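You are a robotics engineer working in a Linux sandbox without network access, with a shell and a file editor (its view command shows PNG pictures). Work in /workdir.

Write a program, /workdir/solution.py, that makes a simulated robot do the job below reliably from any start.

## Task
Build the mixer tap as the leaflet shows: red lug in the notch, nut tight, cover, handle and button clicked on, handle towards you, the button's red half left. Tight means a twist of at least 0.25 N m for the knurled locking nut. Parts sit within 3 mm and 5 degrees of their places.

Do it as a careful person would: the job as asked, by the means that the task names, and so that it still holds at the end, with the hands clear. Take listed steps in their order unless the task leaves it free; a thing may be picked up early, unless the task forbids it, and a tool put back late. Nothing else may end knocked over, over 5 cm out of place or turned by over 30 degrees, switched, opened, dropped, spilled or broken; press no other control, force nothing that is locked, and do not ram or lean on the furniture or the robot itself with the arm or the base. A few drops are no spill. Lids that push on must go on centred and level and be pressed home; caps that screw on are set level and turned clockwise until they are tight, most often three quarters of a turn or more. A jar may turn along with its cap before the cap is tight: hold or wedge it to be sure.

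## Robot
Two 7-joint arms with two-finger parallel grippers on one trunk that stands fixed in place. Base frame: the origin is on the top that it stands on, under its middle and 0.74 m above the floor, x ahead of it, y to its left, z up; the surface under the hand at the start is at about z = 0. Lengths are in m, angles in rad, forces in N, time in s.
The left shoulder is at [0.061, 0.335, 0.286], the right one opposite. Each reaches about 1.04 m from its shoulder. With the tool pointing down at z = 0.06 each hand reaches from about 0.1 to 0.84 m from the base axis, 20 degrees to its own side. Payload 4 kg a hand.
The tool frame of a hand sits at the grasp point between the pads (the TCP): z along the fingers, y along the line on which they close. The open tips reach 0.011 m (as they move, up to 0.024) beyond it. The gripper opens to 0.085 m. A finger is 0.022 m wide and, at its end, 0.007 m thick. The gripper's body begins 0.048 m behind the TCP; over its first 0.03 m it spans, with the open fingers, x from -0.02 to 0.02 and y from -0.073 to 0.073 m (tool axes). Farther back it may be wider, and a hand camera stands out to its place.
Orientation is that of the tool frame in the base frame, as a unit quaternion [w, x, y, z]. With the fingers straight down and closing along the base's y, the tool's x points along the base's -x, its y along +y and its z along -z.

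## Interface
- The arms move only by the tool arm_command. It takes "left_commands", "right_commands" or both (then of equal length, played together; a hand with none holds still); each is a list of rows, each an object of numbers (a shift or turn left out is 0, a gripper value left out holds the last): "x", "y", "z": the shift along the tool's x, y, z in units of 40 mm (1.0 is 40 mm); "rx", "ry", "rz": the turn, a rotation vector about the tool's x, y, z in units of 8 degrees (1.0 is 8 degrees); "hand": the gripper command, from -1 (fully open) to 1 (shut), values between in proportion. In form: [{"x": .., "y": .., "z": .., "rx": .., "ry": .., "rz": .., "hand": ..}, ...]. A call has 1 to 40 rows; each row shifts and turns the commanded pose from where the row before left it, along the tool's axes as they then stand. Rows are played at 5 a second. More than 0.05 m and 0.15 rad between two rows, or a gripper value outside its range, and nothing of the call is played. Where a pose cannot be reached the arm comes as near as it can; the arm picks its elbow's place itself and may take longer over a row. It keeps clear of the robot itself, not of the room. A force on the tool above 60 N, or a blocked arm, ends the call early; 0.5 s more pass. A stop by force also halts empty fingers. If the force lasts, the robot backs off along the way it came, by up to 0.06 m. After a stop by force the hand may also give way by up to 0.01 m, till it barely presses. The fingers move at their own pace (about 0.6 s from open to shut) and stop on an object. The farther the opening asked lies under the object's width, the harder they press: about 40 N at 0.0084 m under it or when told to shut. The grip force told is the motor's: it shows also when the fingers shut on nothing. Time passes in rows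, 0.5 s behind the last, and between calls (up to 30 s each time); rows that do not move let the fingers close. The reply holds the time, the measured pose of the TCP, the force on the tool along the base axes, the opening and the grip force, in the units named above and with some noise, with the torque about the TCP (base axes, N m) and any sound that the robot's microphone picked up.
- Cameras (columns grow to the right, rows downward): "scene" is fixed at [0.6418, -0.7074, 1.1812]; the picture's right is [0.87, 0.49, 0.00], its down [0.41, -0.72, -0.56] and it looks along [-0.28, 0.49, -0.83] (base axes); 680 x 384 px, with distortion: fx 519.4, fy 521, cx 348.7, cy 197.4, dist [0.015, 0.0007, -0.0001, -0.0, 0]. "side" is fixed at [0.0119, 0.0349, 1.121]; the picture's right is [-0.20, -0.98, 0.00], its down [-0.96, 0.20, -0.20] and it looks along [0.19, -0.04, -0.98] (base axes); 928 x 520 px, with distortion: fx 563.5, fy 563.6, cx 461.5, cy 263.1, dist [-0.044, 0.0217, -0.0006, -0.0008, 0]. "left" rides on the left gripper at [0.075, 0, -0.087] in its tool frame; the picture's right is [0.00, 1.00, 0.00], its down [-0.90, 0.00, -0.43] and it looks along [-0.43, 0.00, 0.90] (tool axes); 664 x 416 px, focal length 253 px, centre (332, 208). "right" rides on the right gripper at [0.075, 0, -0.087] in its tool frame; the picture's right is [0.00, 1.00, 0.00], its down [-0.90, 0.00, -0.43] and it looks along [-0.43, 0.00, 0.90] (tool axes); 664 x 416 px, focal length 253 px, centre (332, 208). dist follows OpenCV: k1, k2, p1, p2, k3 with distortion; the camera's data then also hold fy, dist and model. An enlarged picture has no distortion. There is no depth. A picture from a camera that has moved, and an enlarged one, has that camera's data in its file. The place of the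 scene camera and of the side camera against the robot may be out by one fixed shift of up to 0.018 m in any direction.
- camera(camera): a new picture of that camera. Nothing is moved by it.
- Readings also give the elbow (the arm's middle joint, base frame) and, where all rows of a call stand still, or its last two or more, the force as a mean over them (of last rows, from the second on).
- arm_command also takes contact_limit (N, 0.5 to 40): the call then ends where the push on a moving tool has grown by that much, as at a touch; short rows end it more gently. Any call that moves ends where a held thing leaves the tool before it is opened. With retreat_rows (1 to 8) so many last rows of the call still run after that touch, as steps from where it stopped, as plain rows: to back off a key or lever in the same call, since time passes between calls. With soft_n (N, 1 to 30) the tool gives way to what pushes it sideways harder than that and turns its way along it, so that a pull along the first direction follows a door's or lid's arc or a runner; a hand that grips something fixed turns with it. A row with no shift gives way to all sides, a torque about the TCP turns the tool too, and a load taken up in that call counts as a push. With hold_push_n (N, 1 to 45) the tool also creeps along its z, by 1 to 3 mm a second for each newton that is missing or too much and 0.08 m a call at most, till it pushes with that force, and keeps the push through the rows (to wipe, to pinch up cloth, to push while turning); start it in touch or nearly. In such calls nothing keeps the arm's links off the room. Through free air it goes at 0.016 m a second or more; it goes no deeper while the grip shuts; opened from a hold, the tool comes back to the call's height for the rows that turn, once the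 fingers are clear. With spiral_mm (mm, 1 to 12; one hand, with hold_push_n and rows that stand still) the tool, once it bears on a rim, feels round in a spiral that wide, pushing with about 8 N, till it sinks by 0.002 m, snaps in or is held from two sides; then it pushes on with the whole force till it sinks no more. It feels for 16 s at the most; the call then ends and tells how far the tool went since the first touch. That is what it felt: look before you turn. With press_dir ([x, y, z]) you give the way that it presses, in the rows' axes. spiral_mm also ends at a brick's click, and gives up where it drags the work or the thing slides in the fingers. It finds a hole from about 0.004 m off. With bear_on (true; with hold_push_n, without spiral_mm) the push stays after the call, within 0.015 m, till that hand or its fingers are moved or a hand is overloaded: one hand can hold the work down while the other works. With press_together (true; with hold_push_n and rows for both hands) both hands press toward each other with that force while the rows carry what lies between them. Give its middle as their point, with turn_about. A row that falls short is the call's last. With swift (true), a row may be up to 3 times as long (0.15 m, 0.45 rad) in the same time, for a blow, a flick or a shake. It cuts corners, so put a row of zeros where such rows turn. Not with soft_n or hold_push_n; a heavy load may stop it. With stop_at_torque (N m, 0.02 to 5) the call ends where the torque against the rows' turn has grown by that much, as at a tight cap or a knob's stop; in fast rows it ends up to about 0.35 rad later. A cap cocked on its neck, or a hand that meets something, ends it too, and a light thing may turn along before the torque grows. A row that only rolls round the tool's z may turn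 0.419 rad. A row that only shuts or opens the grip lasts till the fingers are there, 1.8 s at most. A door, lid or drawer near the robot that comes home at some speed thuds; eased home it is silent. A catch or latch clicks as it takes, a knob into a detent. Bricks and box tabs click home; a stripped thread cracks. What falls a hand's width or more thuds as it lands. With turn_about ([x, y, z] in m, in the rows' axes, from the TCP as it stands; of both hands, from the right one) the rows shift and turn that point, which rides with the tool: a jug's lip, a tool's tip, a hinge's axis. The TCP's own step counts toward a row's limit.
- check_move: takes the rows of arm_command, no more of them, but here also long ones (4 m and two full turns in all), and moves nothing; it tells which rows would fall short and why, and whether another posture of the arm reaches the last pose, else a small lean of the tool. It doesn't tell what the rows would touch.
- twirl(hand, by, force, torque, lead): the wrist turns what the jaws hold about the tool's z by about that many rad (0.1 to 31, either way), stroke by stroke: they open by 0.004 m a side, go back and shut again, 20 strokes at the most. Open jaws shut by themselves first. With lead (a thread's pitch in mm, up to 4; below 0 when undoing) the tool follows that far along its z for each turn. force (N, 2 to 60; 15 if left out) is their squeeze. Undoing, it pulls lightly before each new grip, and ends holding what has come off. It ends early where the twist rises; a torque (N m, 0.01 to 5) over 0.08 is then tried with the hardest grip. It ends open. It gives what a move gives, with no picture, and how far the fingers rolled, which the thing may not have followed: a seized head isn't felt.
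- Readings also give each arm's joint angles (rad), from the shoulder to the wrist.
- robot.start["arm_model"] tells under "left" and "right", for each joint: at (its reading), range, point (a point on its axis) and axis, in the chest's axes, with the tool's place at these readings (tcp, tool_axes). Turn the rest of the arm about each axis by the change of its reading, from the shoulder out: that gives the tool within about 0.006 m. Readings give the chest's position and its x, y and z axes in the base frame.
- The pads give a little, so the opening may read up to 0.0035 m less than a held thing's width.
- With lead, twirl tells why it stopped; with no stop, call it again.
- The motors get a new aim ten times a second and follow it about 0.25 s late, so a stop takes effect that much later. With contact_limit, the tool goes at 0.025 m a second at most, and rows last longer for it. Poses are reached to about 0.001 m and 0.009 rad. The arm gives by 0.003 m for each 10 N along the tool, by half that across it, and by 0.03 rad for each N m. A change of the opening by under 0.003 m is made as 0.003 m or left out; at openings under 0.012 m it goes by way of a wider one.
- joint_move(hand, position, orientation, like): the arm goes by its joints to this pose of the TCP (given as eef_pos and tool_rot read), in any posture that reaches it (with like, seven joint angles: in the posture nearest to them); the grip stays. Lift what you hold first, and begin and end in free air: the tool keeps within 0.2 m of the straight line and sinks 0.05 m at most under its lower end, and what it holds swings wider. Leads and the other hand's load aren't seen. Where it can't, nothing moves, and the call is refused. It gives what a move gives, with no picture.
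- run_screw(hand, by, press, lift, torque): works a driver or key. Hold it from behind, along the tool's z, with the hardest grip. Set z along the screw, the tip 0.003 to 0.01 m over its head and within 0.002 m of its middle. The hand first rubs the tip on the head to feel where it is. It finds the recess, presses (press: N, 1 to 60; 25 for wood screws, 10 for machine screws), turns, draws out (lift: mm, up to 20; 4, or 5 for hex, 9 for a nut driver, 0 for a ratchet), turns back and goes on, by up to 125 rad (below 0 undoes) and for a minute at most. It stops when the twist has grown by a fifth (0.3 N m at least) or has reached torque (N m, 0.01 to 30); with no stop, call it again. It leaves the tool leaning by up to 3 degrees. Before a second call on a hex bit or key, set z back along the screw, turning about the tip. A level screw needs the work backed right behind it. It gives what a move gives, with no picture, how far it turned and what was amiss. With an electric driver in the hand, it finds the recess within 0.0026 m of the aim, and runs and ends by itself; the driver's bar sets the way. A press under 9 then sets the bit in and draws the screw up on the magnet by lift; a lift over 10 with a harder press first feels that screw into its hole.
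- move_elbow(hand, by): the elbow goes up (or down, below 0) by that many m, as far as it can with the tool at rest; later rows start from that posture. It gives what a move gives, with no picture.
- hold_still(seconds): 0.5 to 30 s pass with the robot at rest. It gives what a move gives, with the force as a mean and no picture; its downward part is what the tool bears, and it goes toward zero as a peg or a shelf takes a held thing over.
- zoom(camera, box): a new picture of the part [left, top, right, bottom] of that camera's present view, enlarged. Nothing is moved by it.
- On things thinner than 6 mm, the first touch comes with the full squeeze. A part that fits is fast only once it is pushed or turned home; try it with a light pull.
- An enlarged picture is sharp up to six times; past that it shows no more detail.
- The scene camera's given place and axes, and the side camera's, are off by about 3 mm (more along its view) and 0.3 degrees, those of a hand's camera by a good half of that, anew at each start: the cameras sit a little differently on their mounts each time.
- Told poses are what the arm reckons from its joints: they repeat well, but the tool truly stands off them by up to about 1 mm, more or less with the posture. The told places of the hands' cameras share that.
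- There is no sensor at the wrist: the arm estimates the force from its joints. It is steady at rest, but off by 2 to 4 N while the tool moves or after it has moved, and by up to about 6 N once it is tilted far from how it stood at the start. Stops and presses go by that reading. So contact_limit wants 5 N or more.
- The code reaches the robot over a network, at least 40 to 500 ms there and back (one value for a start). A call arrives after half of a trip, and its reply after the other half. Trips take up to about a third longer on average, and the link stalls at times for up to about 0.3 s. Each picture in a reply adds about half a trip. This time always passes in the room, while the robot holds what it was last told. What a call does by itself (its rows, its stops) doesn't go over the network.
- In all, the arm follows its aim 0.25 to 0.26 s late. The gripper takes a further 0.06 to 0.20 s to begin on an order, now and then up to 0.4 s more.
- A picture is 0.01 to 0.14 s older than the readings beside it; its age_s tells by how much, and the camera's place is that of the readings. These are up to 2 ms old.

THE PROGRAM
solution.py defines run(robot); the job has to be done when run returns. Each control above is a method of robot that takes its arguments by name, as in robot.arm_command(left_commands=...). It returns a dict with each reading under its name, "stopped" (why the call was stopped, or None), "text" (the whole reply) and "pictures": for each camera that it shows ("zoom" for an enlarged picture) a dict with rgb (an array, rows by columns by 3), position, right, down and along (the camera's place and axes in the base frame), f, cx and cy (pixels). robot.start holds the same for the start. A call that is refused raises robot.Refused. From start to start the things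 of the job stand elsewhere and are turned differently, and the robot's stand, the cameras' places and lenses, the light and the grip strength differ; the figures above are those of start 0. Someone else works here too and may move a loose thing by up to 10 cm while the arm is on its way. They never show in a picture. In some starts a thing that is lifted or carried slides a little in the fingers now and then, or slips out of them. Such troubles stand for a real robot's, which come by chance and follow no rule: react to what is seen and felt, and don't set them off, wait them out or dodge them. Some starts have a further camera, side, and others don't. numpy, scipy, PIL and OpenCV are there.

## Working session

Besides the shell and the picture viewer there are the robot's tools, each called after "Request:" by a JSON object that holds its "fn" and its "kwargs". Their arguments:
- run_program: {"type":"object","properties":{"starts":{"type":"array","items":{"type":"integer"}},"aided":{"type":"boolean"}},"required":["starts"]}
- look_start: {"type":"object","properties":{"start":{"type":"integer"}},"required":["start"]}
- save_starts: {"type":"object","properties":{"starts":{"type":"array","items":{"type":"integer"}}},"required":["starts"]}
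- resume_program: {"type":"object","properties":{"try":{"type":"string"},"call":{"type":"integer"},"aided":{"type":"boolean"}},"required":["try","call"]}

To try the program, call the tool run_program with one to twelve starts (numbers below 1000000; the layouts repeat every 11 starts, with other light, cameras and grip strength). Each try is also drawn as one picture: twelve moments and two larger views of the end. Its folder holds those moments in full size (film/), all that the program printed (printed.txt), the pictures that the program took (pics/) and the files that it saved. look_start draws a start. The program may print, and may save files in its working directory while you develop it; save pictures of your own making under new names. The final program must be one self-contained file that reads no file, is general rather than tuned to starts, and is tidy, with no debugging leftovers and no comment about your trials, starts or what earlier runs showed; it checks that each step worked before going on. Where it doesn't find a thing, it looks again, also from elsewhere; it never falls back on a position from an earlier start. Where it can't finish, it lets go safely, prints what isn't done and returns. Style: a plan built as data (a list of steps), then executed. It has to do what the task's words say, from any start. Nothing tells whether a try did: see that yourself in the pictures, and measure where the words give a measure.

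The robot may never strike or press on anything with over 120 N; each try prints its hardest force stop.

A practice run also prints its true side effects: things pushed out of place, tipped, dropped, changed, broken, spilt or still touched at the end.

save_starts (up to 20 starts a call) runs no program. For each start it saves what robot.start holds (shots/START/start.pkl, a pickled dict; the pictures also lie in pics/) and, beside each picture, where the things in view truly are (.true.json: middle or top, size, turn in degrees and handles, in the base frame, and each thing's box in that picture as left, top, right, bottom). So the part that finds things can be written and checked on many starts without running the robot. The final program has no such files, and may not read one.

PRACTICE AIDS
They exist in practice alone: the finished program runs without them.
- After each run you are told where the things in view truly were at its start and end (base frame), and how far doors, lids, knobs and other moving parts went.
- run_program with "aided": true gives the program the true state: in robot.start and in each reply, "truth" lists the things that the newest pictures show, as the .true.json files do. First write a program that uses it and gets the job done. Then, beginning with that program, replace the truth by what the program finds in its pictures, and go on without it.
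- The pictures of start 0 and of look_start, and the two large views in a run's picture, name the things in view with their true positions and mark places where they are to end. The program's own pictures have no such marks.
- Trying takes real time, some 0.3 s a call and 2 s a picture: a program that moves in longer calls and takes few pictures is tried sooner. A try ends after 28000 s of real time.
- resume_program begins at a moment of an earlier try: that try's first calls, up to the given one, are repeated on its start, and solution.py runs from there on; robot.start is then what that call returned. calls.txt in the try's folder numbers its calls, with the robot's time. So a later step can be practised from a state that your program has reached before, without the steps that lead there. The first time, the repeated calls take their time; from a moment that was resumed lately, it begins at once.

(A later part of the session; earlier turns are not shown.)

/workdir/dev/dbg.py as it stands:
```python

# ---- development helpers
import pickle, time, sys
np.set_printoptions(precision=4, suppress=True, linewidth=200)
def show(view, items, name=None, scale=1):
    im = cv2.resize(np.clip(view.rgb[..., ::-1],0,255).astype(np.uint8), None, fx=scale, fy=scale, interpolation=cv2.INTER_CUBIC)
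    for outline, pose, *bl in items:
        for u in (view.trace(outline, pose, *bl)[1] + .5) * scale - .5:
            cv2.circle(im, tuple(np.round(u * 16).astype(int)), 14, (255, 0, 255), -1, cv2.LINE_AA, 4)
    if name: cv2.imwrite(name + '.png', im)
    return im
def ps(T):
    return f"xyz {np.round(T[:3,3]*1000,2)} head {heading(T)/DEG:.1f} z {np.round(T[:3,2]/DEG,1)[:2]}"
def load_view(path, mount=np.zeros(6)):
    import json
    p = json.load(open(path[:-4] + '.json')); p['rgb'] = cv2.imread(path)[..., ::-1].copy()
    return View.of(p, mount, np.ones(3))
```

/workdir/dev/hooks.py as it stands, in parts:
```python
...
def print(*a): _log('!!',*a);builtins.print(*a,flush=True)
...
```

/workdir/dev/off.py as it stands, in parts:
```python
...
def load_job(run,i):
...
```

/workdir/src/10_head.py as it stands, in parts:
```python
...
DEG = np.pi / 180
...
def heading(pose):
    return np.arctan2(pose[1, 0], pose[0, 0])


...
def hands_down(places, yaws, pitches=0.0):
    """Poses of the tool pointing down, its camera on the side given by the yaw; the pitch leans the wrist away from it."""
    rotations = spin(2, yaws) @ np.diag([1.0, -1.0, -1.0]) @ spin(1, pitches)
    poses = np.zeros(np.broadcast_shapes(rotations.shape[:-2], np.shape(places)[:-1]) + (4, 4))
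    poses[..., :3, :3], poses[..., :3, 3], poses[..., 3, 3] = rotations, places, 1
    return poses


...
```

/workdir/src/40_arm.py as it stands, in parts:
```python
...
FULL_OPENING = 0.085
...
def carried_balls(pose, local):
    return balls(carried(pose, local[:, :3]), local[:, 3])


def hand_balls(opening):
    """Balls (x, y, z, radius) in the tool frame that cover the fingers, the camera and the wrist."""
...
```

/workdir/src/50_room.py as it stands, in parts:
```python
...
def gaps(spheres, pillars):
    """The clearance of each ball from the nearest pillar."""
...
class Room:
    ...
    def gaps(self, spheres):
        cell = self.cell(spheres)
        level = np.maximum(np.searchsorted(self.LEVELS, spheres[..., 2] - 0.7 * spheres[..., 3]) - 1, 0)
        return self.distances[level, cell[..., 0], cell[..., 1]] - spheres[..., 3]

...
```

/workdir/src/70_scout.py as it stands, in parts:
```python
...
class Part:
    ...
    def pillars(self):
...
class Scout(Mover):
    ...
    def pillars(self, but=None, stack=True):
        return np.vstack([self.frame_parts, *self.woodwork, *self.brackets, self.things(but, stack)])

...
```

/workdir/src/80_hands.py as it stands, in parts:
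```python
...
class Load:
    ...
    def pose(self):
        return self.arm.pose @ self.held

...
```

```bash
cd /workdir && cat src/10_head.py src/40_arm.py
```

```text
"""Builds the mixer tap of the leaflet with two arms and their hand cameras.

Poses are 4x4 matrices in the base frame. A part's own frame has its origin in the middle of its
underside, z along its axis and x towards its mark: the lug, the spout's nose, the lever, the red half.
"""
from contextlib import suppress
from dataclasses import dataclass, replace
from functools import cached_property
from itertools import islice, product
from operator import itemgetter

import cv2
import numpy as np
from scipy.optimize import least_squares
from scipy.spatial.transform import Rotation

MM = 1e-3
DEG = np.pi / 180
UP = np.array([0.0, 0.0, 1.0])


class Setback(Exception):
    """A move or a check failed; the step may be tried again."""


class Dropped(Setback):
    """The part isn't in the fingers any more."""


class Misplaced(Setback):
    """The part is on the tap, but not in its place."""


class Missing(Setback):
    """A thing wasn't seen from anywhere."""


# ---------------------------------------------------------------- geometry

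def frame(position=(0, 0, 0), rotation=np.eye(3)):
    pose = np.eye(4)
    pose[:3, :3], pose[:3, 3] = rotation, position
    return pose


def twist(six):
    """The pose for a shift (first three values) and a rotation vector (last three)."""
    return frame(six[:3], Rotation.from_rotvec(six[3:]).as_matrix())


def spin(axis, angle):
    """Rotation matrices about axis 0, 1 or 2, for one angle or an array of them."""
    angle = np.asarray(angle, float)
    i, j = (axis + 1) % 3, (axis + 2) % 3
    matrix = np.zeros(angle.shape + (3, 3))
    matrix[..., axis, axis] = 1
    matrix[..., i, i] = matrix[..., j, j] = np.cos(angle)
    matrix[..., j, i], matrix[..., i, j] = np.sin(angle), -np.sin(angle)
    return matrix


def turned(angle, axis=2):
    return frame(rotation=spin(axis, angle))


def raised(pose, height):
    return frame(UP * height) @ pose


def at_least(poses, height):
    lifted = np.array(poses)
    lifted[..., 2, 3] = np.maximum(lifted[..., 2, 3], height)
    return lifted


def carried(pose, points):
    return np.atleast_2d(points) @ np.swapaxes(pose[..., :3, :3], -1, -2) + pose[..., None, :3, 3]


def unit(vectors):
    return vectors / np.maximum(np.linalg.norm(vectors, axis=-1, keepdims=True), 1e-12)


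def wrapped(angle, period=2 * np.pi):
    return (angle + period / 2) % period - period / 2


def heading(pose):
    return np.arctan2(pose[1, 0], pose[0, 0])


def tilt(pose):
    return np.arccos(np.clip(pose[2, 2], -1, 1))


def apart(a, b):
    """Distance and angle between two poses."""
    return np.linalg.norm(a[:3, 3] - b[:3, 3]), Rotation.from_matrix(a[:3, :3].T @ b[:3, :3]).magnitude()


def halfway(a, b):
    return frame((a[:3, 3] + b[:3, 3]) / 2, Rotation.from_matrix([a[:3, :3], b[:3, :3]]).mean().as_matrix())


def circle(radius, height=0.0, count=72):
    angles = np.linspace(0, 2 * np.pi, count, endpoint=False)
    return np.column_stack([radius * np.cos(angles), radius * np.sin(angles), np.full(count, height)])


def hands_down(places, yaws, pitches=0.0):
    """Poses of the tool pointing down, its camera on the side given by the yaw; the pitch leans the wrist away from it."""
    rotations = spin(2, yaws) @ np.diag([1.0, -1.0, -1.0]) @ spin(1, pitches)
    poses = np.zeros(np.broadcast_shapes(rotations.shape[:-2], np.shape(places)[:-1]) + (4, 4))
    poses[..., :3, :3], poses[..., :3, 3], poses[..., 3, 3] = rotations, places, 1
    return poses


def grid(*values):
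    """Every combination of the values, one array for each."""
    return [axis.ravel() for axis in np.meshgrid(*values, indexing="ij")]


# ---------------------------------------------------------------- arms

CAMERA = frame((0.075, 0, -0.087), np.column_stack([(0, 1, 0), (-0.903, 0, -0.4297), (-0.4297, 0, 0.903)]))
CAMERA_F, CAMERA_SIZE = 252.7, np.array([664, 416])
FULL_OPENING = 0.085
NO_BALLS = np.zeros((0, 4))
SWIVELS = np.array([0.0, 0.45, -0.45, 0.9, -0.9])


def tip_reach(opening):
    """How far the finger tips stand beyond the TCP; they swing forward as they close."""
    return np.sqrt(0.0575 ** 2 - (opening / 2 - 0.0055) ** 2) - 0.033


def balls(places, radius):
    places = np.asarray(places, float)
    return np.concatenate([places, np.broadcast_to(radius, places.shape[:-1])[..., None]], axis=-1)


def carried_balls(pose, local):
    return balls(carried(pose, local[:, :3]), local[:, 3])


def hand_balls(opening):
    """Balls (x, y, z, radius) in the tool frame that cover the fingers, the camera and the wrist."""
    tip, pad = tip_reach(opening) / MM, opening / 2 / MM
    finger = [(x, pad + 3.5, tip - back, 4) for x in (-7, 0, 7) for back in (4, 13)]
    finger += [(0, pad + 10, tip - 29, 11), (0, pad + 14, tip - 47, 15), (0, 43 + pad / 4, -63, 20), (0, 18, -66, 20)]
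    rest = [(0, 0, -100, 40), (0, 0, -140, 46), (0, 0, -195, 46), (0, 0, -250, 48), (0, 0, -310, 55),
            (75, 0, -87, 27), (58, 22, -150, 28), (58, -22, -150, 28)]
    return np.vstack([finger, np.multiply(finger, (1, -1, 1, 1)), rest]) * MM


class Arm:
    """One arm: its kinematics, its moves and its camera."""

    def __init__(self, robot, name, readings):
        self.robot, self.name, self.readings = robot, name, readings
        self.aim, self.mount, self.tap = self.pose, np.zeros(6), None
        self.loaded, self.cargo, self.clicks = False, NO_BALLS, 0
        self.gain = colour_gain(robot.start["pictures"][name]["rgb"], np.ones(3))
        model = robot.start["arm_model"][name]
        points, axes = np.array(model["point"] + [model["tcp"]]), unit(np.array(model["axis"]))
        for joint, angle in enumerate(model["at"]):
            undo = Rotation.from_rotvec(-angle * axes[joint])
            points[joint + 1:] = undo.apply(points[joint + 1:] - points[joint]) + points[joint]
            axes[joint + 1:] = axes[joint + 1:] @ undo.as_matrix().T
        self.signs, self.range = np.round(axes.sum(1)), np.array(model["range"])
        self.shoulder = np.append(points[0, :2], points[1, 2]) + readings["chest position"]
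        self.lengths = np.diff(points[[1, 3, 5, 7], 2])

    def reading(self, name):
        return np.array(self.readings[f"{self.name}_{name}"], float)

    @property
    def pose(self):
        return frame(self.reading("eef_pos"), Rotation.from_quat(np.roll(self.reading("tool_rot"), -1)).as_matrix())

    @property
    def opening(self):
        return float(self.reading("gripper_width"))

    @property
    def joints(self):
        return self.reading("joint angles")

    def chain(self, joints):
        """Elbow, wrist and tool pose for joint angles."""
        angles, rotation, place, places = joints * self.signs, np.eye(3), self.shoulder, []
        for link, length in enumerate(self.lengths):
            rotation = rotation @ spin(2, angles[..., 2 * link]) @ spin(1, angles[..., 2 * link + 1])
            place = place + length * rotation[..., 2]
            places.append(place)
        tool = np.zeros(place.shape[:-1] + (4, 4))
        tool[..., :3, :3], tool[..., :3, 3], tool[..., 3, 3] = rotation @ spin(2, angles[..., 6] + np.pi), place, 1
        return places[0], places[1], tool

    def link_balls(self, joints):
        """Balls (x, y, z, radius) along the upper arm and the forearm."""
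        elbow, wrist, _ = self.chain(joints)
        places = [self.shoulder + (elbow - self.shoulder) * share for share in (0.4, 0.6, 0.8, 1)]
        places += [elbow + (wrist - elbow) * share for share in (0.25, 0.5, 0.75)]
        return balls(np.stack(places, axis=-2), 0.06)

    def all_balls(self, joints):
        hand = carried_balls(self.chain(joints)[2], np.vstack([hand_balls(self.opening), self.cargo]))
        return np.concatenate([self.link_balls(joints), hand], axis=-2)

    def solve(self, poses, swivel):
        """Joint angles for poses at a swivel of the upper arm, and how far they stay from the joints' ends."""
        upper, fore, hand = self.lengths
        x, y, z = np.moveaxis(poses[..., :3, 3] - hand * poses[..., :3, 2] - self.shoulder, -1, 0)
        bend = np.arccos(np.clip((x * x + y * y + z * z - upper ** 2 - fore ** 2) / (2 * upper * fore), -1, 1))
        out, along = fore * np.sin(bend), upper + fore * np.cos(bend)
        square = x * x + y * y - (out * np.sin(swivel)) ** 2
        ahead = np.sqrt(np.maximum(square, 0))
        pan = wrapped(np.arctan2(y, x) - np.arctan2(out * np.sin(swivel), ahead))
        lift = np.arctan2(ahead, z) - np.arctan2(out * np.cos(swivel), along)
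        forearm = spin(2, pan) @ spin(1, lift) @ spin(2, swivel) @ spin(1, bend)
        rest = np.swapaxes(forearm, -1, -2) @ poses[..., :3, :3] @ spin(2, np.pi)
        side = np.where(rest[..., 0, 2] < 0, -1, 1)
        joints = self.signs * np.stack(np.broadcast_arrays(
            pan, lift, swivel, bend, np.arctan2(side * rest[..., 1, 2], side * rest[..., 0, 2]),
            side * np.arccos(np.clip(rest[..., 2, 2], -1, 1)),
            np.arctan2(side * rest[..., 2, 1], -side * rest[..., 2, 0])), axis=-1)
        slack = np.minimum(joints - self.range[:, 0], self.range[:, 1] - joints).min(-1)
        return joints, np.where(square > 0, np.minimum(slack, bend - 0.25), -1)

    def overhead(self, poses, height):
        """The poses raised to the height, and drawn towards the shoulder where they would be out of reach."""
        lifted = at_least(poses, height)
        wrist = lifted[..., :3, 3] - self.lengths[2] * lifted[..., :3, 2] - self.shoulder
        reach = np.sqrt(np.maximum((self.lengths[:2].sum() - 0.02) ** 2 - wrist[..., 2:] ** 2, 0))
        beyond = np.linalg.norm(wrist[..., :2], axis=-1, keepdims=True) - reach
        lifted[..., :2, 3] -= unit(wrist[..., :2]) * np.clip(beyond, 0, 0.1)
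        return lifted

    def call(self, control, **arguments):
        reply = getattr(self.robot, control)(**arguments)
        self.readings.update(reply)
        self.clicks += any(word in str(reply.get("heard")) for word in ("snap", "click"))
        if self.loaded and "left the tool" in (reply["stopped"] or ""):
            self.aim = self.pose
            raise Dropped("the part slipped out of the fingers")
        return reply

    @staticmethod
    def rows(start, goal, step, angle_step=0.14):
        """Rows of arm_command that lead from the start straight to the goal."""
        distance, angle = apart(start, goal)
        count = max(1, int(np.ceil(max(distance / step, angle / angle_step))))
        turn = Rotation.from_matrix(start[:3, :3].T @ goal[:3, :3]).as_rotvec() / count
        shift = start[:3, :3].T @ (goal[:3, 3] - start[:3, 3]) / count
        return [dict(zip(("x", "y", "z", "rx", "ry", "rz"),
                         np.append(Rotation.from_rotvec(-row * turn).apply(shift) / 0.04, turn / (8 * DEG)).tolist()))
                for row in range(count)]

    def play(self, rows, **options):
        return self.call("arm_command", **{f"{self.name}_commands": rows}, **options)

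    def line(self, goal, step=0.035, **options):
        """Moves straight to the goal; returns why the move stopped early, or None."""
        step = max(step, apart(self.aim, goal)[0] / 39.5)
        stopped = self.play(self.rows(self.aim, goal, step), **options)["stopped"]
        distance, angle = apart(self.pose, goal)
        short = not options and (distance > 4 * MM or angle > 2 * DEG)
        self.aim = self.pose if stopped or short else goal
        return stopped or ("the arm fell short" if short else None)

    def move(self, goal, **options):
        stopped = self.line(goal, **options)
        if stopped:
            raise Setback(stopped)

    def follow(self, poses):
        """Passes through the poses without a halt."""
        rows = [row for start, goal in zip([self.aim, *poses], poses) for row in self.rows(start, goal, 0.03)]
        for first in range(0, len(rows), 40):
            stopped = self.play(rows[first:first + 40])["stopped"]
            if stopped:
                self.aim = self.pose
                raise Setback(stopped)
        self.aim = poses[-1]

    def check(self, poses):
        """The robot's verdict on the straight ways from pose to pose."""
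        rows = [row for start, goal in zip([self.aim, *poses], poses) for row in self.rows(start, goal, 4, 7)]
        return self.robot.check_move(**{f"{self.name}_commands": rows})["text"]

    def settle(self, goal):
        """Goes to the goal and takes out the error that the readings show."""
        self.move(goal, step=0.02)
        for _ in range(2):
            distance, angle = apart(self.pose, goal)
            if distance < 0.8 * MM and angle < 0.6 * DEG:
                break
            self.line(halfway(self.aim, goal @ np.linalg.inv(self.pose) @ self.aim))

    def swing(self, goal, joints):
        """Goes to the goal by the joints; tells whether the robot took the order."""
        quaternion = np.roll(Rotation.from_matrix(goal[:3, :3]).as_quat(), 1)
        try:
            stopped = self.call("joint_move", hand=self.name, position=goal[:3, 3].tolist(),
                                orientation=quaternion.tolist(), like=np.asarray(joints).tolist())["stopped"]
        except self.robot.Refused:
            return False
        self.aim = self.pose if stopped else goal
        return True

    def feel_round(self, force):
        """Presses down in a small spiral, till what the hand holds sinks in."""
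        self.play([{"z": 0.0}] * 2, hold_push_n=force, spiral_mm=4, press_dir=(-self.aim[2, :3]).tolist())
        self.aim = self.pose

    def twirl(self, angle, pitch, torque):
        """Screws on what is between the fingers; returns why that ended, or None if it keeps turning."""
        stopped = None
        while angle > 0 and not stopped:
            stopped = self.call("twirl", hand=self.name, by=15, lead=pitch, torque=torque)["stopped"]
            self.aim, angle = self.pose, angle - 15
        return stopped

    def set_opening(self, opening):
        self.play([{"hand": float(np.clip(1 - 2 * opening / FULL_OPENING, -1, 1))}])

    def picture(self):
        picture = self.robot.camera(camera=self.name)["pictures"][self.name]
        self.gain = colour_gain(picture["rgb"], self.gain)
        return View.of(picture, self.mount, self.gain)

    def enlarged(self, middle, half):
        middle = np.clip(middle, half, CAMERA_SIZE - half)
        box = np.round(np.append(middle - half, middle + half)).astype(int).tolist()
        return View.of(self.robot.zoom(camera=self.name, box=box)["pictures"]["zoom"], self.mount, self.gain)

    def tiles(self):
        """Enlarged pictures that together cover the view above the fingers' joints."""
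        return [self.enlarged(CAMERA_SIZE * middle, CAMERA_SIZE * 0.175)
                for middle in product((0.175, 0.5, 0.825), (0.175, 0.5))]

    def zoom(self, point, radius):
        """An enlarged picture of the ball of this radius around the point."""
        local = np.linalg.solve(self.pose @ CAMERA, np.append(point, 1))[:3]
        middle = CAMERA_SIZE / 2 + CAMERA_F * local[:2] / local[2]
        half = CAMERA_SIZE / 2 * np.clip(CAMERA_F * radius * np.linalg.norm(local) / local[2] ** 2 / 208, 1 / 6, 1)
        return self.enlarged(middle, half)
```

```bash
cd /workdir && ls runs | tail -12 && cat dev/off.py && ls runs/058_start69 | head -50 && grep -n "" runs/058_start69/log.txt | tail -60 | cut -c1-200
```

```text
057_start64
057_start65
057_start66
058_start67
058_start68
058_start69
058_start70
058_start71
058_start72
058_start73
058_start74
058_start75
import os,glob,gzip
os.environ['SRC']=' '.join(sorted(f[9:] for f in glob.glob('/workdir/src/[1-9]*.py')))+' dev/dbg.py'
exec(open('/workdir/dev/lib.py').read())
class Fake:
    Refused=Exception
def load_job(run,i):
    st=pickle.load(gzip.open(f'/workdir/runs/{run}/state{i}.pkl','rb'))
    r=Fake();r.start=pickle.load(open('/workdir/shots/0/start.pkl','rb'));r.start.update(st['start'])
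    job=Job(r,[s.seat for s in PLAN if s.seat]);job.tap=st['tap']
    for p,(k,*x) in zip(job.parts.values(),st['parts']): p.kind=KINDS[k];p.pose,p.last_place,p.mounted,p.clicked=x[:4]
    for a,x in zip(job.arms,st['arms']): a.mount,a.tap,a.gain=x
    job.room.free,job.room.known=st['room'];job.note_fixtures();job.woodwork=st.get('woodwork',job.woodwork)
    return job
calls.txt
f001_sighted_tap.jpg
f001_sighted_tap.pkl
f002_sighted_tap.jpg
f002_sighted_tap.pkl
f003_sighted_tap.jpg
f003_sighted_tap.pkl
f004_sighted_tap.jpg
f004_sighted_tap.pkl
f005_sighted_tap.jpg
f005_sighted_tap.pkl
f006_sighted_tap.jpg
f006_sighted_tap.pkl
f007_sighted_tap.jpg
f007_sighted_tap.pkl
f008_sighted_tap.jpg
f008_sighted_tap.pkl
f009_sighted_tap.jpg
f009_sighted_tap.pkl
f010_sighted_tap.jpg
f010_sighted_tap.pkl
f011_lying_gasket.jpg
f011_lying_gasket.pkl
f012_lying_gasket.jpg
f012_lying_gasket.pkl
f013_still_gasket.jpg
f014_gripped_gasket.jpg
f014_gripped_gasket.pkl
f015_gripped_gasket.jpg
f015_gripped_gasket.pkl
f016_seated_gasket.jpg
f016_seated_gasket.pkl
f017_lying_plinth.jpg
f017_lying_plinth.pkl
f018_still_plinth.jpg
f019_gripped_plinth.jpg
f019_gripped_plinth.pkl
f020_seated_plinth.jpg
f020_seated_plinth.pkl
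f021_lying_slide.jpg
f021_lying_slide.pkl
f022_lying_slide.jpg
f022_lying_slide.pkl
f023_still_slide.jpg
f024_gripped_slide.jpg
f024_gripped_slide.pkl
f025_seated_slide.jpg
f025_seated_slide.pkl
f026_lying_spout.jpg
f026_lying_spout.pkl
488:   #626 t1673 l joint0  p[  47.9 -175.2  289.3] F[-0.2 -0.1 -0.9] w85.2 
489:  take left cost -0.59 yaw 65 lean 0 swivel 0.00
490:   #628 t1676 l arm_c6  p[  48.9 -174.8   99.6] F[-0.5  0.1 -0.7] w85.2 
491:   #630 t1680 l arm_c13  p[  48.4 -175.1   99.3] F[-0.1 -2.1 -3. ] w85.2 
492:   #632 t1684 l arm_c13  p[  47.9 -175.    99.8] F[-2.  -2.2 -1.3] w85.2 
493:    f068_tumbled_handle q 0.14 spot [  49. -225.    0.] xyz [  71. -246.   63.] tilt 150 29s
494:  examine False 
495:   #634 t1717 l arm_c8  p[  48.7 -175.   289.3] F[ 0.6 -0.3 -2.4] w85.2 
496:   #635 t1719 r arm_c6  p[ 416.  -249.7  290.1] F[-0.5 -0.4 -0.1] w85.2 
497:   #636 t1725 r joint0  p[ 190.3 -439.5  369.4] F[-0.4 -1.5  0.4] w85.2 
498:   #638 t1736 l joint0  p[ 303.7 -167.5  289.8] F[-1.3 -1.6 -2.7] w85.2 
499:  take left cost -1.19 yaw 95 lean 0 swivel 0.45
500:   #640 t1739 l arm_c6  p[ 303.8 -168.2   99.3] F[ 0.3  0.2 -1.3] w85.2 
501:   #642 t1743 l arm_c13  p[ 303.1 -167.9   99.9] F[-1.   0.7 -0.5] w85.2 
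502:   #644 t1747 l arm_c13  p[ 303.6 -167.6   99.9] F[-1.  -1.  -2.1] w85.2 
503:    f069_tumbled_handle q 0.24 spot [ 304. -168.    0.] xyz [ 293. -152.   28.] tilt 72 28s
504:  examine False 
505:   #646 t1778 l arm_c8  p[ 303.  -167.7  289.7] F[ 0.3  0.1 -0.8] w85.2 
506:   #647 t1783 l joint0  p[230.1 330.3 369.6] F[-2.  -2.5 -0.6] w85.2 
507:   #649 t1793 r joint0  p[ -0.  170.1 359.6] F[-0.1 -2.1  1.3] w85.2 
508:  take right cost 0.47 yaw 90 lean 0 swivel -0.00
509:  odd spots [[271.0, -286.0], [159.0, -220.0]]
510:   #658 t1810 r joint0  p[ 145.  -477.5  369.9] F[-0.3 -1.1  1. ] w85.2 
511:   #660 t1819 l joint0  p[ 270.8 -235.7  290.1] F[-0.4  0.9 -1.6] w85.2 
512:  take left cost -0.71 yaw 80 lean 0 swivel 0.00
513:   #662 t1822 l arm_c6  p[ 271.1 -236.3  100.1] F[-0.9 -1.  -0.8] w85.2 
514:   #664 t1826 l arm_c13  p[ 270.9 -235.6   99.8] F[-0.8 -0.1 -2. ] w85.2 
515:   #666 t1831 l arm_c13  p[ 270.7 -235.8  100.1] F[ 0.4  0.6 -1.2] w85.2 
516:    f070_tumbled_handle q 0.15 spot [ 271. -286.    0.] xyz [ 296. -313.   65.] tilt 158 29s
517:  examine False 
518:   #668 t1864 l arm_c8  p[ 270.4 -235.4  289.6] F[-1.6 -1.  -2.3] w85.2 
519:   #669 t1868 r joint0  p[  89.8 -497.2  369.8] F[ 0.8 -0.8  1. ] w85.2 
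520:   #671 t1879 l joint0  p[ 209.  -219.5  290.1] F[ 0.8 -0.6 -2.9] w85.2 
521:  take left cost -1.01 yaw 80 lean 0 swivel 0.00
522:   #673 t1881 l arm_c6  p[ 209.4 -220.    99.9] F[-2.4 -1.  -0.8] w85.2 
523:   #675 t1886 l arm_c13  p[ 209.  -219.8  100. ] F[-1.6 -1.1 -2.1] w85.2 
524:   #677 t1890 l arm_c13  p[ 208.7 -220.3   99.6] F[-0.8 -1.7 -2.9] w85.2 
525:    f071_tumbled_handle q 0.15 spot [ 159. -220.    0.] xyz [ 167. -244.   51.] tilt 150 31s
526:  examine False 
527:   #679 t1923 l arm_c8  p[ 209.3 -220.1  289.2] F[-0.6 -1.2 -2.1] w85.2 
528:   #681 t1929 l joint0  p[420.  450.4 360.4] F[-1.  -1.5 -1.9] w85.2 
529:  take left cost 0.39 yaw 180 lean 0 swivel 0.45
530:  odd spots [[295.0, -10.0]]
531:   #691 t1951 l joint0  p[294.6 -10.6 290.3] F[-0.3  0.7 -2.5] w85.2 
532:  take left cost -1.53 yaw 35 lean 0 swivel 0.00
533:   #693 t1954 l arm_c6  p[295.2  -9.7  99.8] F[-1.7  0.2  0.1] w85.2 
534:   #695 t1958 l arm_c13  p[294.8  -9.4 100.2] F[-1.8 -1.7 -1.8] w85.2 
535:   #697 t1962 l arm_c13  p[294.8  -9.4 100. ] F[-2.6  0.4 -3.5] w85.2 
536:    f072_tumbled_handle q 0.00 spot [295. -10.   0.] xyz [283. -44.  53.] tilt 153 29s
537:  examine False 
538:   #699 t1994 l arm_c8  p[294.6  -9.1 290.2] F[-1.6 -0.8 -0.3] w85.2 
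539:   #701 t2002 l joint0  p[199.8 450.4 360.4] F[-1.5 -1.  -2.1] w85.2 
540:  take left cost 0.14 yaw 0 lean 0 swivel 0.00
541:  odd spots [[201.0, -99.0], [-46.0, 84.0]]
542:   #711 t2016 l joint0  p[100.5 509.8 360.3] F[-1.1 -0.6 -1. ] w85.2 
543:  take left cost 0.94 yaw -90 lean 0 swivel 0.45
544:  odd spots []
545:!! handle clicked on, towards the robot: not found: handle
546:=== 14 hands clear (call 719, t 2016, real 1441)
547:!! Not done: handle clicked on, towards the robot; button clicked on, red half left
```

```bash
cd /workdir && cat src/30_parts.py
```

```text
# ---------------------------------------------------------------- the parts

def ring(radius, height):
    return circle(radius, height, 24)


def bar(start, end):
    return np.linspace(start, end, 24)


def mirrored(start, end):
    """A line and its mirror image on the part's other side."""
    return (start, end), (np.multiply(start, (1, -1, 1)), np.multiply(end, (1, -1, 1)))


def rectangle(x, y, height):
    """The sides of a level rectangle, short of its corners."""
    return (*mirrored((-0.85 * x, y, height), (0.85 * x, y, height)),
            *(((end, -0.85 * y, height), (end, 0.85 * y, height)) for end in (x, -x)))


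def sectors(middles, reach):
    return tuple(middle + turn for middle in middles for turn in range(-reach, reach + 1, 15))


@dataclass(frozen=True)
class Grip:
    """A way to hold a part; lengths are in mm, angles in degrees."""
    width: float
    tips: float                         # height of the fingers' lowest corner in the part's frame
    turns: tuple = tuple(range(0, 360, 15))
    leans: tuple = (0, 8, 16, 24)       # of the hand about the line of closing, either way
    offset: float = 0                   # of the TCP from the part's axis, along the line of closing
    ahead: float = 0                    # of the TCP from the part's axis, along the part's x
    play: float = 16                    # how much wider the fingers come and go
    felt: bool = False                  # a thin part: the tips first touch what it lies on
    rolls: bool = False                 # the part may roll between the pads, and the hand's camera can see it
    outline: Outline = None             # what still shows truly, if the fingers hide edges or are mirrored in them

    @property
    def opening(self):
        return (self.width + self.play) * MM

    def poses(self):
        """Tool poses in the part's frame, and the lean of each."""
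        turns, leans = grid(np.array(self.turns) * DEG, np.unique(np.outer(self.leans, (-1, 1))) * DEG)
        to_low_corner = 17 * np.sin(leans) * self.felt
        heights = self.tips + (11 - np.abs(to_low_corner)) * np.abs(np.sin(leans))
        return np.array([hands_down(np.array([self.ahead, 0, height]) * MM, turn, lean)
                         @ frame((aside * MM, self.offset * MM, -tip_reach(self.width * MM)))
                         for turn, lean, aside, height in zip(turns, leans, to_low_corner, heights)]), leans


@dataclass(frozen=True, eq=False)
class Kind:
    """How one sort of part looks and is held when it lies in one way; lengths are in mm and in its own frame."""
    name: str
    radius: float
    height: float
    outline: Outline
    paints: tuple                       # colour tests, each with the points at which it holds
    grip: Grip = None
    steering: Grip = None               # for turning it on the tap, if that isn't done by the same grip
    marks: tuple = ()                   # paints that tell which way the part is turned
    limb: tuple = ()                    # balls that cover what stands out from the round body
    rise: float = 0                     # of its origin above the table
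    tip: float = 0                      # degrees by which its x dips
    ground: tuple = ()                  # paints of what it lies on
    sure: float = 0.4                   # the share of its edges that tells it from the parts under it

    @property
    def top(self):
        return np.array([0, 0, self.outline.circles[0][1] * MM])

    @property
    def stance(self):
        return frame(UP * self.rise * MM, spin(1, self.tip * DEG))

    @property
    def limb_balls(self):
        return np.reshape(self.limb, (-1, 4)) * MM


def on_rest(kind, grip):
    """The thin ring as it lies on the rest's two rails, its x along them."""
    beside = np.vstack([bar((-32, y, -REST_HEIGHT), (32, y, -REST_HEIGHT)) for y in (-30, 30)])
    grip = replace(grip, turns=sectors((0, 180), 15))
    return replace(kind, rise=REST_HEIGHT, grip=grip, ground=((wood, ring(8, 0)), (no_wood, beside)))


REST_HEIGHT = 14
RAILS = Outline(lines=tuple(line for y in (11, 16) for line in mirrored((-45, y, 0), (45, y, 0))))
BLOCK = Outline(lines=rectangle(54.5, 74.5, 30))
BODY = Kind("tap body", 20.6, 118,
            Outline(((19.45, 118, ALL), (18.1, 118, ALL), (17.1, 117, ALL), (20.45, 116.4, ALL), (20.6, 106, NEAR))),
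            ((brass, ring(18.8, 118)), (brass, ring(9, 118))))
GASKET = Kind("gasket", 28, 4, Outline(((28, 4, ALL), (22.3, 4, ALL), (21.05, 2.8, ALL), (28, 0, NEAR))),
              ((black, ring(25, 4)),), Grip(6.5, 0, leans=(24, 30), offset=24.5, play=10, felt=True),
              ground=((no_wood, ring(8, 4)),))
PLINTH = Kind("plinth ring", 29, 13, Outline(((26, 13, ALL), (21.1, 13, ALL), (29, 10.1, ALL))),
              ((steel, ring(23.5, 13)),), Grip(58, 1.2), ground=((no_wood, ring(8, 13)),), sure=0.6)
SLIDE = Kind("slide ring", 26, 4.5, Outline(((26, 4.5, ALL), (22.3, 4.5, ALL), (21.05, 3.3, ALL), (26, 0, NEAR))),
             ((white, ring(24, 4.5)),), Grip(52, 0, felt=True), ground=((no_wood, ring(8, 4)),), sure=0.62)
SPOUT = Kind("spout", 26, 50, Outline(((26.2, 50, ALL), (21.2, 50, ALL)), rods=((8.5, (37, 0, 27), (130, 0, 54.5)),)),
             ((steel, ring(23.5, 50)),), Grip(52, 37, sectors((90, 270), 15), leans=(0, 10, 20)),
             steering=Grip(21, 30, (0, 180), ahead=85), marks=((steel, bar((45, 0, 33), (130, 0, 57))),),
             limb=(*np.linspace((40, 0, 28, 10), (160, 0, 63, 10), 8), (169, 0, 56, 10), (169, 0, 41, 10)),
             rise=0.5, tip=1)
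BARREL = Outline(((12, 54.6, NEAR), (10.8, 55.8, NEAR), (16.5, 40, NEAR), (12, 40, NEAR)),
                 ((16.5, (0, 0, 3), (0, 0, 39)), (12, (0, 0, 41), (0, 0, 54))))
CARTRIDGE = Kind("cartridge", 16.5, 72,
                 Outline(((12, 55, ALL), *BARREL.circles[2:]), BARREL.rods, rectangle(4.45, 4.45, 71.2)),
                 ((white, ring(9, 56)), (blue, ring(14.5, 40))),
                 Grip(9, 57, (0, 90, 180, 270), leans=(0, 12, 24, 36), outline=BARREL),
                 marks=((red, bar((18.2, -3.5, 40), (18.2, 3.5, 40))),))
NUT = Kind("nut", 24.8, 15, Outline(((23.8, 15, ALL), (13, 15, ALL), (24.8, 14, ALL))),
           ((brass, ring(18.5, 15)),), Grip(49.6, 2.5, leans=(0, 10, 20, 30)))
DOME = Kind("dome cover", 28.8, 24.5, Outline(((26.5, 20.5, ALL), (13.4, 24.5, ALL))),
            ((steel, ring(19, 23.5)),), Grip(57.6, 2.5))
LEVER = mirrored((25, 7.15, 18.7), (80, 7.15, 30.7))
HANDLE = Kind("handle", 20, 28, Outline(((19.5, 20.5, ALL), (4, 27.1, ALL)), lines=LEVER),
              ((steel, ring(12, 22)), (white, ring(1.5, 28))),
              Grip(40, 3.5, sectors((0, 180), 30), leans=(0, 10, 20, 30), rolls=True,
                   outline=Outline(((4, 27.1, ALL), (4, 22, NEAR), (19.1, 21.1, FAR), (20, 0.7, NEAR)),
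                                   ((4, (0, 0, 22), (0, 0, 27)),), LEVER)),
              marks=((steel, bar((28, 0, 20), (82, 0, 32))),),
              limb=tuple(np.linspace((28, 0, 16, 8), (82, 0, 28, 8), 5)))
BUTTON = Kind("button", 10, 11.5,
              Outline(((8.3, 11.5, ALL), (10, 9.5, ALL), (10, 0, NEAR)), lines=(((0, -7, 11.5), (0, 7, 11.5)),)),
              ((lambda c: red(c) + blue(c), ring(5, 11.5)),), Grip(20, 1.5, rolls=True),
              marks=((red, bar((3, -6, 11.5), (3, 6, 11.5))), (blue, bar((-3, -6, 11.5), (-3, 6, 11.5)))))
KINDS = (BODY, GASKET, on_rest(GASKET, GASKET.grip), PLINTH, SLIDE, on_rest(SLIDE, Grip(52, -6)),
         SPOUT, replace(SPOUT, rise=5.4, tip=12.3), CARTRIDGE, NUT, DOME, HANDLE, BUTTON)


# ---------------------------------------------------------------- finding the parts in pictures

@dataclass
class Sighting:
    kind: Kind
    pose: np.ndarray
    score: float
    eye: np.ndarray

    @property
    def top(self):
        return carried(self.pose, self.kind.top)[0]

    def miss(self, points):
        """By how much the line of sight misses the nearest of the points."""
        return np.linalg.norm(np.cross(points - self.eye, unit(self.top - self.eye)), axis=-1).min()


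def painted(view, paints, poses):
    """How well the picture's colours agree with the paints, from 0 to 1, for a pose or an array of poses."""
    agreement = 1.0
    for test, points in paints:
        colours = view.colours(carried(poses, points * MM))
        shown = colours[..., 1] > 0
        agreement = agreement * (test(colours) * shown).sum(-1) / np.maximum(shown.sum(-1), len(points) / 3)
    return agreement


def turns_of(view, kind, pose, paints):
    """The pose turned about the vertical in the ways that suit the paints; a mark out of sight faces away."""
    pivot, angles = carried(pose, kind.top)[0], np.arange(0, 360, 3) * DEG
    poses = np.array([frame(pivot) @ turned(angle) @ frame(-pivot) @ pose for angle in angles])
    agreement = painted(view, paints, poses)
    if agreement.max() < 0.15:
        agreement = poses[:, :2, 0] @ unit((pivot - view.eye)[:2])
    best = np.argsort(-agreement)[:90 if kind.limb else 30]
    return poses[best[agreement[best] >= (0.6 if kind.limb else 0.85) * agreement.max()]]


def lying(view, kind, guess, reach):
    """Fits a part that lies within reach of the guess, turned any way."""
    pose = scan(view, Outline(kind.outline.circles), [guess], reach)
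    if kind.marks:
        pose = scan(view, kind.outline, turns_of(view, kind, pose, kind.marks), 2 * MM)
    elif kind.rise:
        pose = frame(pose[:3, 3], scan(view, RAILS, turns_of(view, kind, pose, kind.ground), 7 * MM)[:3, :3])
    rocking = 0.02 if kind.tip else 1e-4
    pose, quality = refine([view], kind.outline, pose, (3 * MM, 3 * MM, 0.3 * MM, rocking, rocking, 0.05))
    paints = kind.paints + kind.ground + (kind.marks if kind.limb else ())
    return Sighting(kind, pose, quality * painted(view, paints, pose), view.eye)


def round_spots(view, kind, count=7):
    """Poses at which a view from above shows circles as large as the kind's first two, with table around them."""
    top = carried(kind.stance, kind.top)[0]
    scale = view.f / (view.eye[2] - top[2]) * MM
    radii = [radius * scale for radius, _, side in kind.outline.circles[:2] if side == ALL]
    half = int(max(radii)) + 3
    across, down = np.meshgrid(*[np.arange(-half, half + 1.0)] * 2)
    distance, angle = np.hypot(across, down), np.arctan2(down, across)
    band = sum(np.exp(-0.5 * (distance - radius) ** 2) for radius in radii)
    response = sum(cv2.filter2D(view.directions[..., axis], -1, band * wave(2 * angle) / band.sum())
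                   for axis, wave in enumerate((np.cos, np.sin)))
    response *= ramp(cv2.blur(view.bare, (220, 220)), 0.03, 0.15)
    for _ in range(count):
        _, strength, _, pixel = cv2.minMaxLoc(response)
        if strength > 0.15:
            yield frame(view.on_level(pixel, top[2]) - top) @ kind.stance
        cv2.circle(response, pixel, 12, 0, -1)


def sightings(view, names):
    found = [lying(view, kind, guess, 2 * MM) for kind in KINDS if kind.name in names
             for guess in round_spots(view, kind)]
    return [sighting for sighting in found if sighting.score > 0.2]


def agreed(found, names):
    """At most one sighting for each entry of names: those that most views agree on, no two on the same spot."""
    groups = []
    for sighting in sorted(found, key=lambda each: -each.score):
        group = next((group for group in groups if group[0].kind is sighting.kind
                      and np.linalg.norm(group[0].top - sighting.top) < 14 * MM), None)
        if group is None:
            groups.append([sighting])
        elif all(other.eye is not sighting.eye for other in group):
            group.append(sighting)
    names, chosen = list(names), []
    for group in sorted(groups, key=lambda group: -sum(each.score ** 2 for each in group)):
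        best = group[0]
        if best.kind.name in names and best.score > 0.35 and all(best.miss(other.top) > 18 * MM for other in chosen):
            names.remove(best.kind.name)
            chosen.append(best)
    return chosen


def sighted(view, kind, guess, reach):
    """Fits an upright part at close range, where its size tells how far away it is."""
    away = unit(carried(guess, kind.top)[0] - view.eye)
    guesses = [frame(away * depth) @ guess for depth in np.arange(-reach, reach, 1.5 * MM)]
    pose = scan(view, kind.outline, guesses, reach, level=False)
    return refine([view], kind.outline, pose, (5 * MM, 5 * MM, 5 * MM, 1e-5, 1e-5, 1e-5))


def gripped(view, kind, expected, tool):
    """Fits a part between the fingers: it may have slid along their pads, or turned on them."""
    grip, axes = kind.grip, tool[:3, :3]
    outline = grip.outline or kind.outline
    pivot = tool[:3, 3] + axes[:, 2] * (tip_reach(grip.width * MM) - 7 * MM)
    doubt, fits = (2 * MM, 2 * MM, 2 * MM, 0.04 if grip.offset else 0.003, 0.03, 0.03 if grip.rolls else 1e-4), []
    for sag, lean in product((0, -4, 4) if grip.offset else (0,), (0, -3, 3, -7, 7, -12, 12)):
        tipped = twist(np.append([0, 0, 0], axes[:, :2] @ (sag, lean) * DEG)) @ frame(-pivot) @ expected
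        guesses = [frame(pivot + unit(pivot - view.eye) * depth * MM) @ tipped for depth in (0, -2, 2, -4, 4, -7, 7)]
        pose = scan(view, replace(outline, lines=()), guesses, 8 * MM, level=False)
        if grip.rolls:
            pose = scan(view, outline, [pose @ turned(angle * DEG) for angle in range(-16, 17, 2)], 0.5 * MM, level=False)
        fits.append(refine([view], outline, pose, doubt, axes=axes))
    fits.append(refine([view], outline, expected, doubt, axes=axes))
    return max(fits, key=lambda fit: fit[1] - 0.6 * apart(fit[0], expected)[1])


def seated(view, kind, expected, reach):
    """Fits a part on the tap's axis, up to reach above its place, where it may also hang aslant or on the rim."""
    tube = np.append(expected[:2, 3], [BODY.height * MM, 20.5 * MM])
    level = [raised(expected, height) for height in np.arange(-3 * MM, reach, 1.5 * MM)]
    aslant = [guess @ twist((0, 0, 0, *turn)) for guess in level[3::2] for turn in circle(9 * DEG, count=8)]
    hooked = [raised(expected, tube[2] - tube[3] * np.tan(slope) - expected[2, 3]) @ twist((0, 0, 0, *turn))
              for slope in np.array([14, 19, 24, 29]) * DEG for turn in circle(slope, count=24)]
    fits = []
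    for guesses in level[:8], level + aslant, hooked:
        pose = scan(view, Outline(kind.outline.circles), guesses, (0.7 + 1.5 * (guesses is hooked)) * MM, tube=tube)
        if kind.marks:
            pose = scan(view, kind.outline, turns_of(view, kind, pose, kind.marks), 0.5 * MM, tube=tube)
        rocking, aside = 0.01 + tilt(pose) / 4, (0.3 + 2 * tilt(pose)) * MM
        pose, quality = refine([view], kind.outline, pose, (aside, aside, 2 * MM, rocking, rocking, 0.05), tube)
        sunk = pose[2, 3] - kind.radius * MM * np.sin(tilt(pose)) < expected[2, 3] - 3 * MM
        fits.append((pose, 0 if sunk else quality * ramp(painted(view, kind.paints[:1], pose), 0, 0.25)))
        if fits[0][1] > kind.sure + 0.1:
            break
    return max(fits, key=itemgetter(1))


def swivelled(view, kind, expected):
    """Fits the heading of a part of which only the limb shows."""
    outline = replace(kind.outline, circles=())
    pose = scan(view, outline, [expected @ turned(angle) for angle in np.arange(0, 360, 0.5) * DEG], 0.2 * MM)
    return pose, refine([view], outline, pose, (MM, MM, MM, 0.01, 0.01, 0.01))[1]
```

```bash
cd /workdir && grep -n -B8 -A6 "204" runs/058_start69/log.txt | grep -v tumbled | cut -c1-170 | tail -40; cat > dev/h1.py <<'E'
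exec(open('/workdir/dev/off.py').read())
job=load_job('058_start69',12)
print(np.round(job.tap[:3,3]*1000), heading(job.tap)/DEG)
for p in job.parts.values():
    if p.pose is not None: print(p.name, p.mounted, np.round(p.pose[:3,3]*1000), round(heading(p.pose)/DEG))
h=hand_balls(FULL_OPENING)
for z in (0.2,0.16,0.14,0.12,0.106,0.1):
    s=carried_balls(hands_down(np.array([0.204,-0.189,z]),35*DEG),h)
    g=gaps(s,job.pillars())
    print(z, round(g.min()*1000,1), np.round(h[g.argmin()]*1000))
E
python3 dev/h1.py
```

```text
74-   #101 t194 l joint0  p[394.8 175.9 290. ] F[ 0.6  0.  -1.1] w85.2 
75-  take left cost 0.21 yaw -150 lean 0 swivel 0.00
76-   #103 t196 l arm_c1 [-0.74] p[394.8 176.3 290.2] F[ 0.7  0.  -1.1] w74.5 
77-   #104 t198 l arm_c6  p[395.1 175.8  90.6] F[-0.2 -1.1  0.8] w74.5 
78-    f017_lying_plinth q 0.92 xyz [397.25 176.52   0.09] head 0.0 z [0. 0.] | d [2.3 0.3 0.2] 0.0deg
79-   #106 t200 l arm_c3  p[396.7 176.6  36.5] F[ 0.6 -0.4 -0.8] w74.5 
80-    f018_still_plinth q 0.89 d [ 0.1 -0.1  0.1]
81-   #108 t203 l arm_c4 {'contact_limit': 6} p[397.5 176.5  21. ] F[ 1.6 -0.8  0.5] w74.5 
82:   #109 t204 l arm_c1 [-0.08] p[397.5 176.5  21.5] F[1.  0.4 0.8] w57.6 
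83-   #110 t206 l arm_c5  p[397.3 176.4  56.2] F[-0.5  0.1 -0.9] w57.6 
84-   #111 t208 r arm_c5  p[270.3 -82.4 290.1] F[-0.8 -2.7  0.2] w85.2 
85-   #112 t211 r joint0  p[ 359.8 -330.2  369.6] F[-1.9  0.6 -0.3] w85.2 
86-   #114 t216 l arm_c17  p[255.  -98.7 156.2] F[1.8 0.9 0.4] w57.6 
87-  carried, tcp z 0.156 yaw -150 lean 0
88-   #115 t217 l arm_c1  p[255.1 -98.4 156.5] F[1.8 0.9 0.3] w57.6 
--
198-   #210 t389 r arm_c1 [1.0] p[ 364.2 -123.9   81.7] F[-0.7 -1.   1. ] w8.8 
199-   #211 t391 r arm_c5  p[ 364.6 -123.6  116.8] F[-1.5  1.4 -1.6] w8.8 
200-   #213 t399 r arm_c33  p[255.6 -99.8 217.5] F[-1.4 -1.2 -0.8] w8.8 
201-  carried, tcp z 0.216 yaw -90 lean 0
202-   #214 t400 r arm_c1  p[255.6 -99.8 217.3] F[-1.1 -1.3 -0.8] w8.8 
203-    f039_gripped_cartridge q 0.71 xyz [ 254.84 -100.4   135.84] head 180.0 z [0. 0.] | d [-0.4 -0.9  0. ] 0.1deg
204-   #216 t402 r arm_c1  p[255.7 -99.6 205.5] F[-1.2 -2.   0. ] w8.8 
205-   #217 t404 r arm_c1  p[255.7 -99.5 205.8] F[-1.2 -2.  -0.3] w8.8 
206:   #218 t405 r arm_c1  p[255.7 -99.4 204.3] F[-1.4 -1.2  0.2] w8.8 
207-   #219 t408 r arm_c9 {'contact_limit': 7} p[254.9 -99.2 188.4] F[-1.  -0.7  0.6] w8.8 
208-  lower to 106.0 -> 106.7
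209-   #220 t409 r arm_c4  p[254.9 -99.  174. ] F[-1.7  0.2 -0.2] w8.8 
210-   #221 t412 r arm_c8 {'contact_limit': 8} p[255.5 -98.7 161.5] F[-2.5 -2.   7.1] w8.8 
211-  lower to 77.0 -> 79.8
212-   #222 t414 r arm_c1 [0.41] p[255.3 -98.9 161.5] F[-1.8 -1.4  1.4] w25.2 
[255. -99.   0.] -179.8781325372813
gasket True [ 254. -100.   30.] -180
plinth ring True [255. -99.  34.] 180
slide ring True [ 255. -101.   47.] 180
spout True [255. -98.  52.] -178
slide ring True [ 255. -100.  103.] 180
cartridge True [ 255. -100.   81.] -176
nut True [255. -99. 108.] -180
dome cover True [ 255. -100.  108.] -180
handle False [ 327. -286.    0.] -179
button False [ 397. -279.   -0.] -172
0.2 75.8 [  7. -46.   7.   4.]
0.16 56.3 [  7. -46.   7.   4.]
0.14 46.8 [  7. -46.   7.   4.]
0.12 34.9 [ 75.   0. -87.  27.]
0.106 23.3 [ 75.   0. -87.  27.]
0.1 18.7 [ 75.   0. -87.  27.]
```

```bash
cd /workdir && grep -n "\-189\|-188\.\|-190\." runs/058_start69/log.txt | cut -c1-200; awk '/=== 12/{f=1} f' runs/058_start69/log.txt | grep -n "stop\|force\|blocked" | cut -c1-260 | head
```

```text
372:   #433 t1032 l joint0  p[ 203.5 -190.8  290.2] F[ 0.8 -1.2 -1.4] w85.2 
374:   #435 t1034 l arm_c6  p[ 203.9 -189.4  106.5] F[-1.6  4.3 15.8] w86.4 
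376:   #436 t1037 l arm_c8  p[ 202.6 -188.9  283.1] F[-0.1  0.1 -1. ] w85.2 
377:   #437 t1039 l arm_c1  p[ 203.2 -189.4  290.2] F[-0.7 -0.4 -1.3] w85.2 
14:   #313 t692 l arm_c17  p[ 316.8 -255.8  130.2] F[ 0.1 -1.8 -1.1] w28.1 stopped in row 5 (left hand): the held thing left the tool; the commanded pose is now the measured one
```

```bash
cd /workdir && sed -n 360,380p runs/058_start69/log.txt | cut -c1-220; ls runs/058_start69/pics | awk -F_ '$1>=420 && $1<=445' | head -30
```

```text
  take left cost 0.40 yaw 50 lean 0 swivel 0.00
   #413 t962 l arm_c6  p[ 153.1 -105.5   99.5] F[-0.2 -0.6 -0.3] w85.2 
   #415 t966 l arm_c13  p[ 153.3 -105.4   99.8] F[-1.9 -0.2 -0.4] w85.2 
   #417 t970 l arm_c13  p[ 153.  -106.    99.7] F[-0.9  0.8  0.2] w85.2 
    f058_tumbled_handle q 0.22 spot [ 203. -105.    0.] xyz [220. -66.  42.] tilt 113 37s
  examine False 
   #419 t1004 l arm_c8  p[ 153.1 -105.1  290. ] F[ 0.7  0.5 -1.7] w85.2 
   #420 t1006 r joint0  p[ 219.3 -388.4  369.8] F[0.1 1.1 0.5] w85.2 
   #422 t1010 l joint0  p[ 119.8 -170.1  360.5] F[ 0.1 -1.3  0.1] w85.2 
  take left cost 0.06 yaw 0 lean 0 swivel 0.00
  odd spots [[203.0, -141.0], [143.0, -192.0]]
   #431 t1022 r joint0  p[ 144.9 -476.8  369.8] F[ 0.8 -1.5  0.8] w85.2 
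   #433 t1032 l joint0  p[ 203.5 -190.8  290.2] F[ 0.8 -1.2 -1.4] w85.2 
  take left cost -1.01 yaw 35 lean 0 swivel 0.00
   #435 t1034 l arm_c6  p[ 203.9 -189.4  106.5] F[-1.6  4.3 15.8] w86.4 
  examine False 
   #436 t1037 l arm_c8  p[ 202.6 -188.9  283.1] F[-0.1  0.1 -1. ] w85.2 
   #437 t1039 l arm_c1  p[ 203.2 -189.4  290.2] F[-0.7 -0.4 -1.3] w85.2 
   #438 t1041 r joint0  p[ 190.1 -438.8  370. ] F[-0.1  0.9  1.6] w85.2 
   #440 t1043 l joint0  p[ 143.  -192.2  289.9] F[ 0.5 -1.1 -0.5] w85.2 
  take left cost -1.54 yaw 35 lean 0 swivel 0.00
420_zoom.json
420_zoom.png
421_zoom.json
421_zoom.png
422_zoom.json
422_zoom.png
423_zoom.json
423_zoom.png
424_zoom.json
424_zoom.png
429_left.json
429_left.png
430_zoom.json
430_zoom.png
431_zoom.json
431_zoom.png
432_zoom.json
432_zoom.png
433_zoom.json
433_zoom.png
434_zoom.json
434_zoom.png
435_zoom.json
435_zoom.png
439_right.json
439_right.png
440_zoom.json
440_zoom.png
441_zoom.json
441_zoom.png
```

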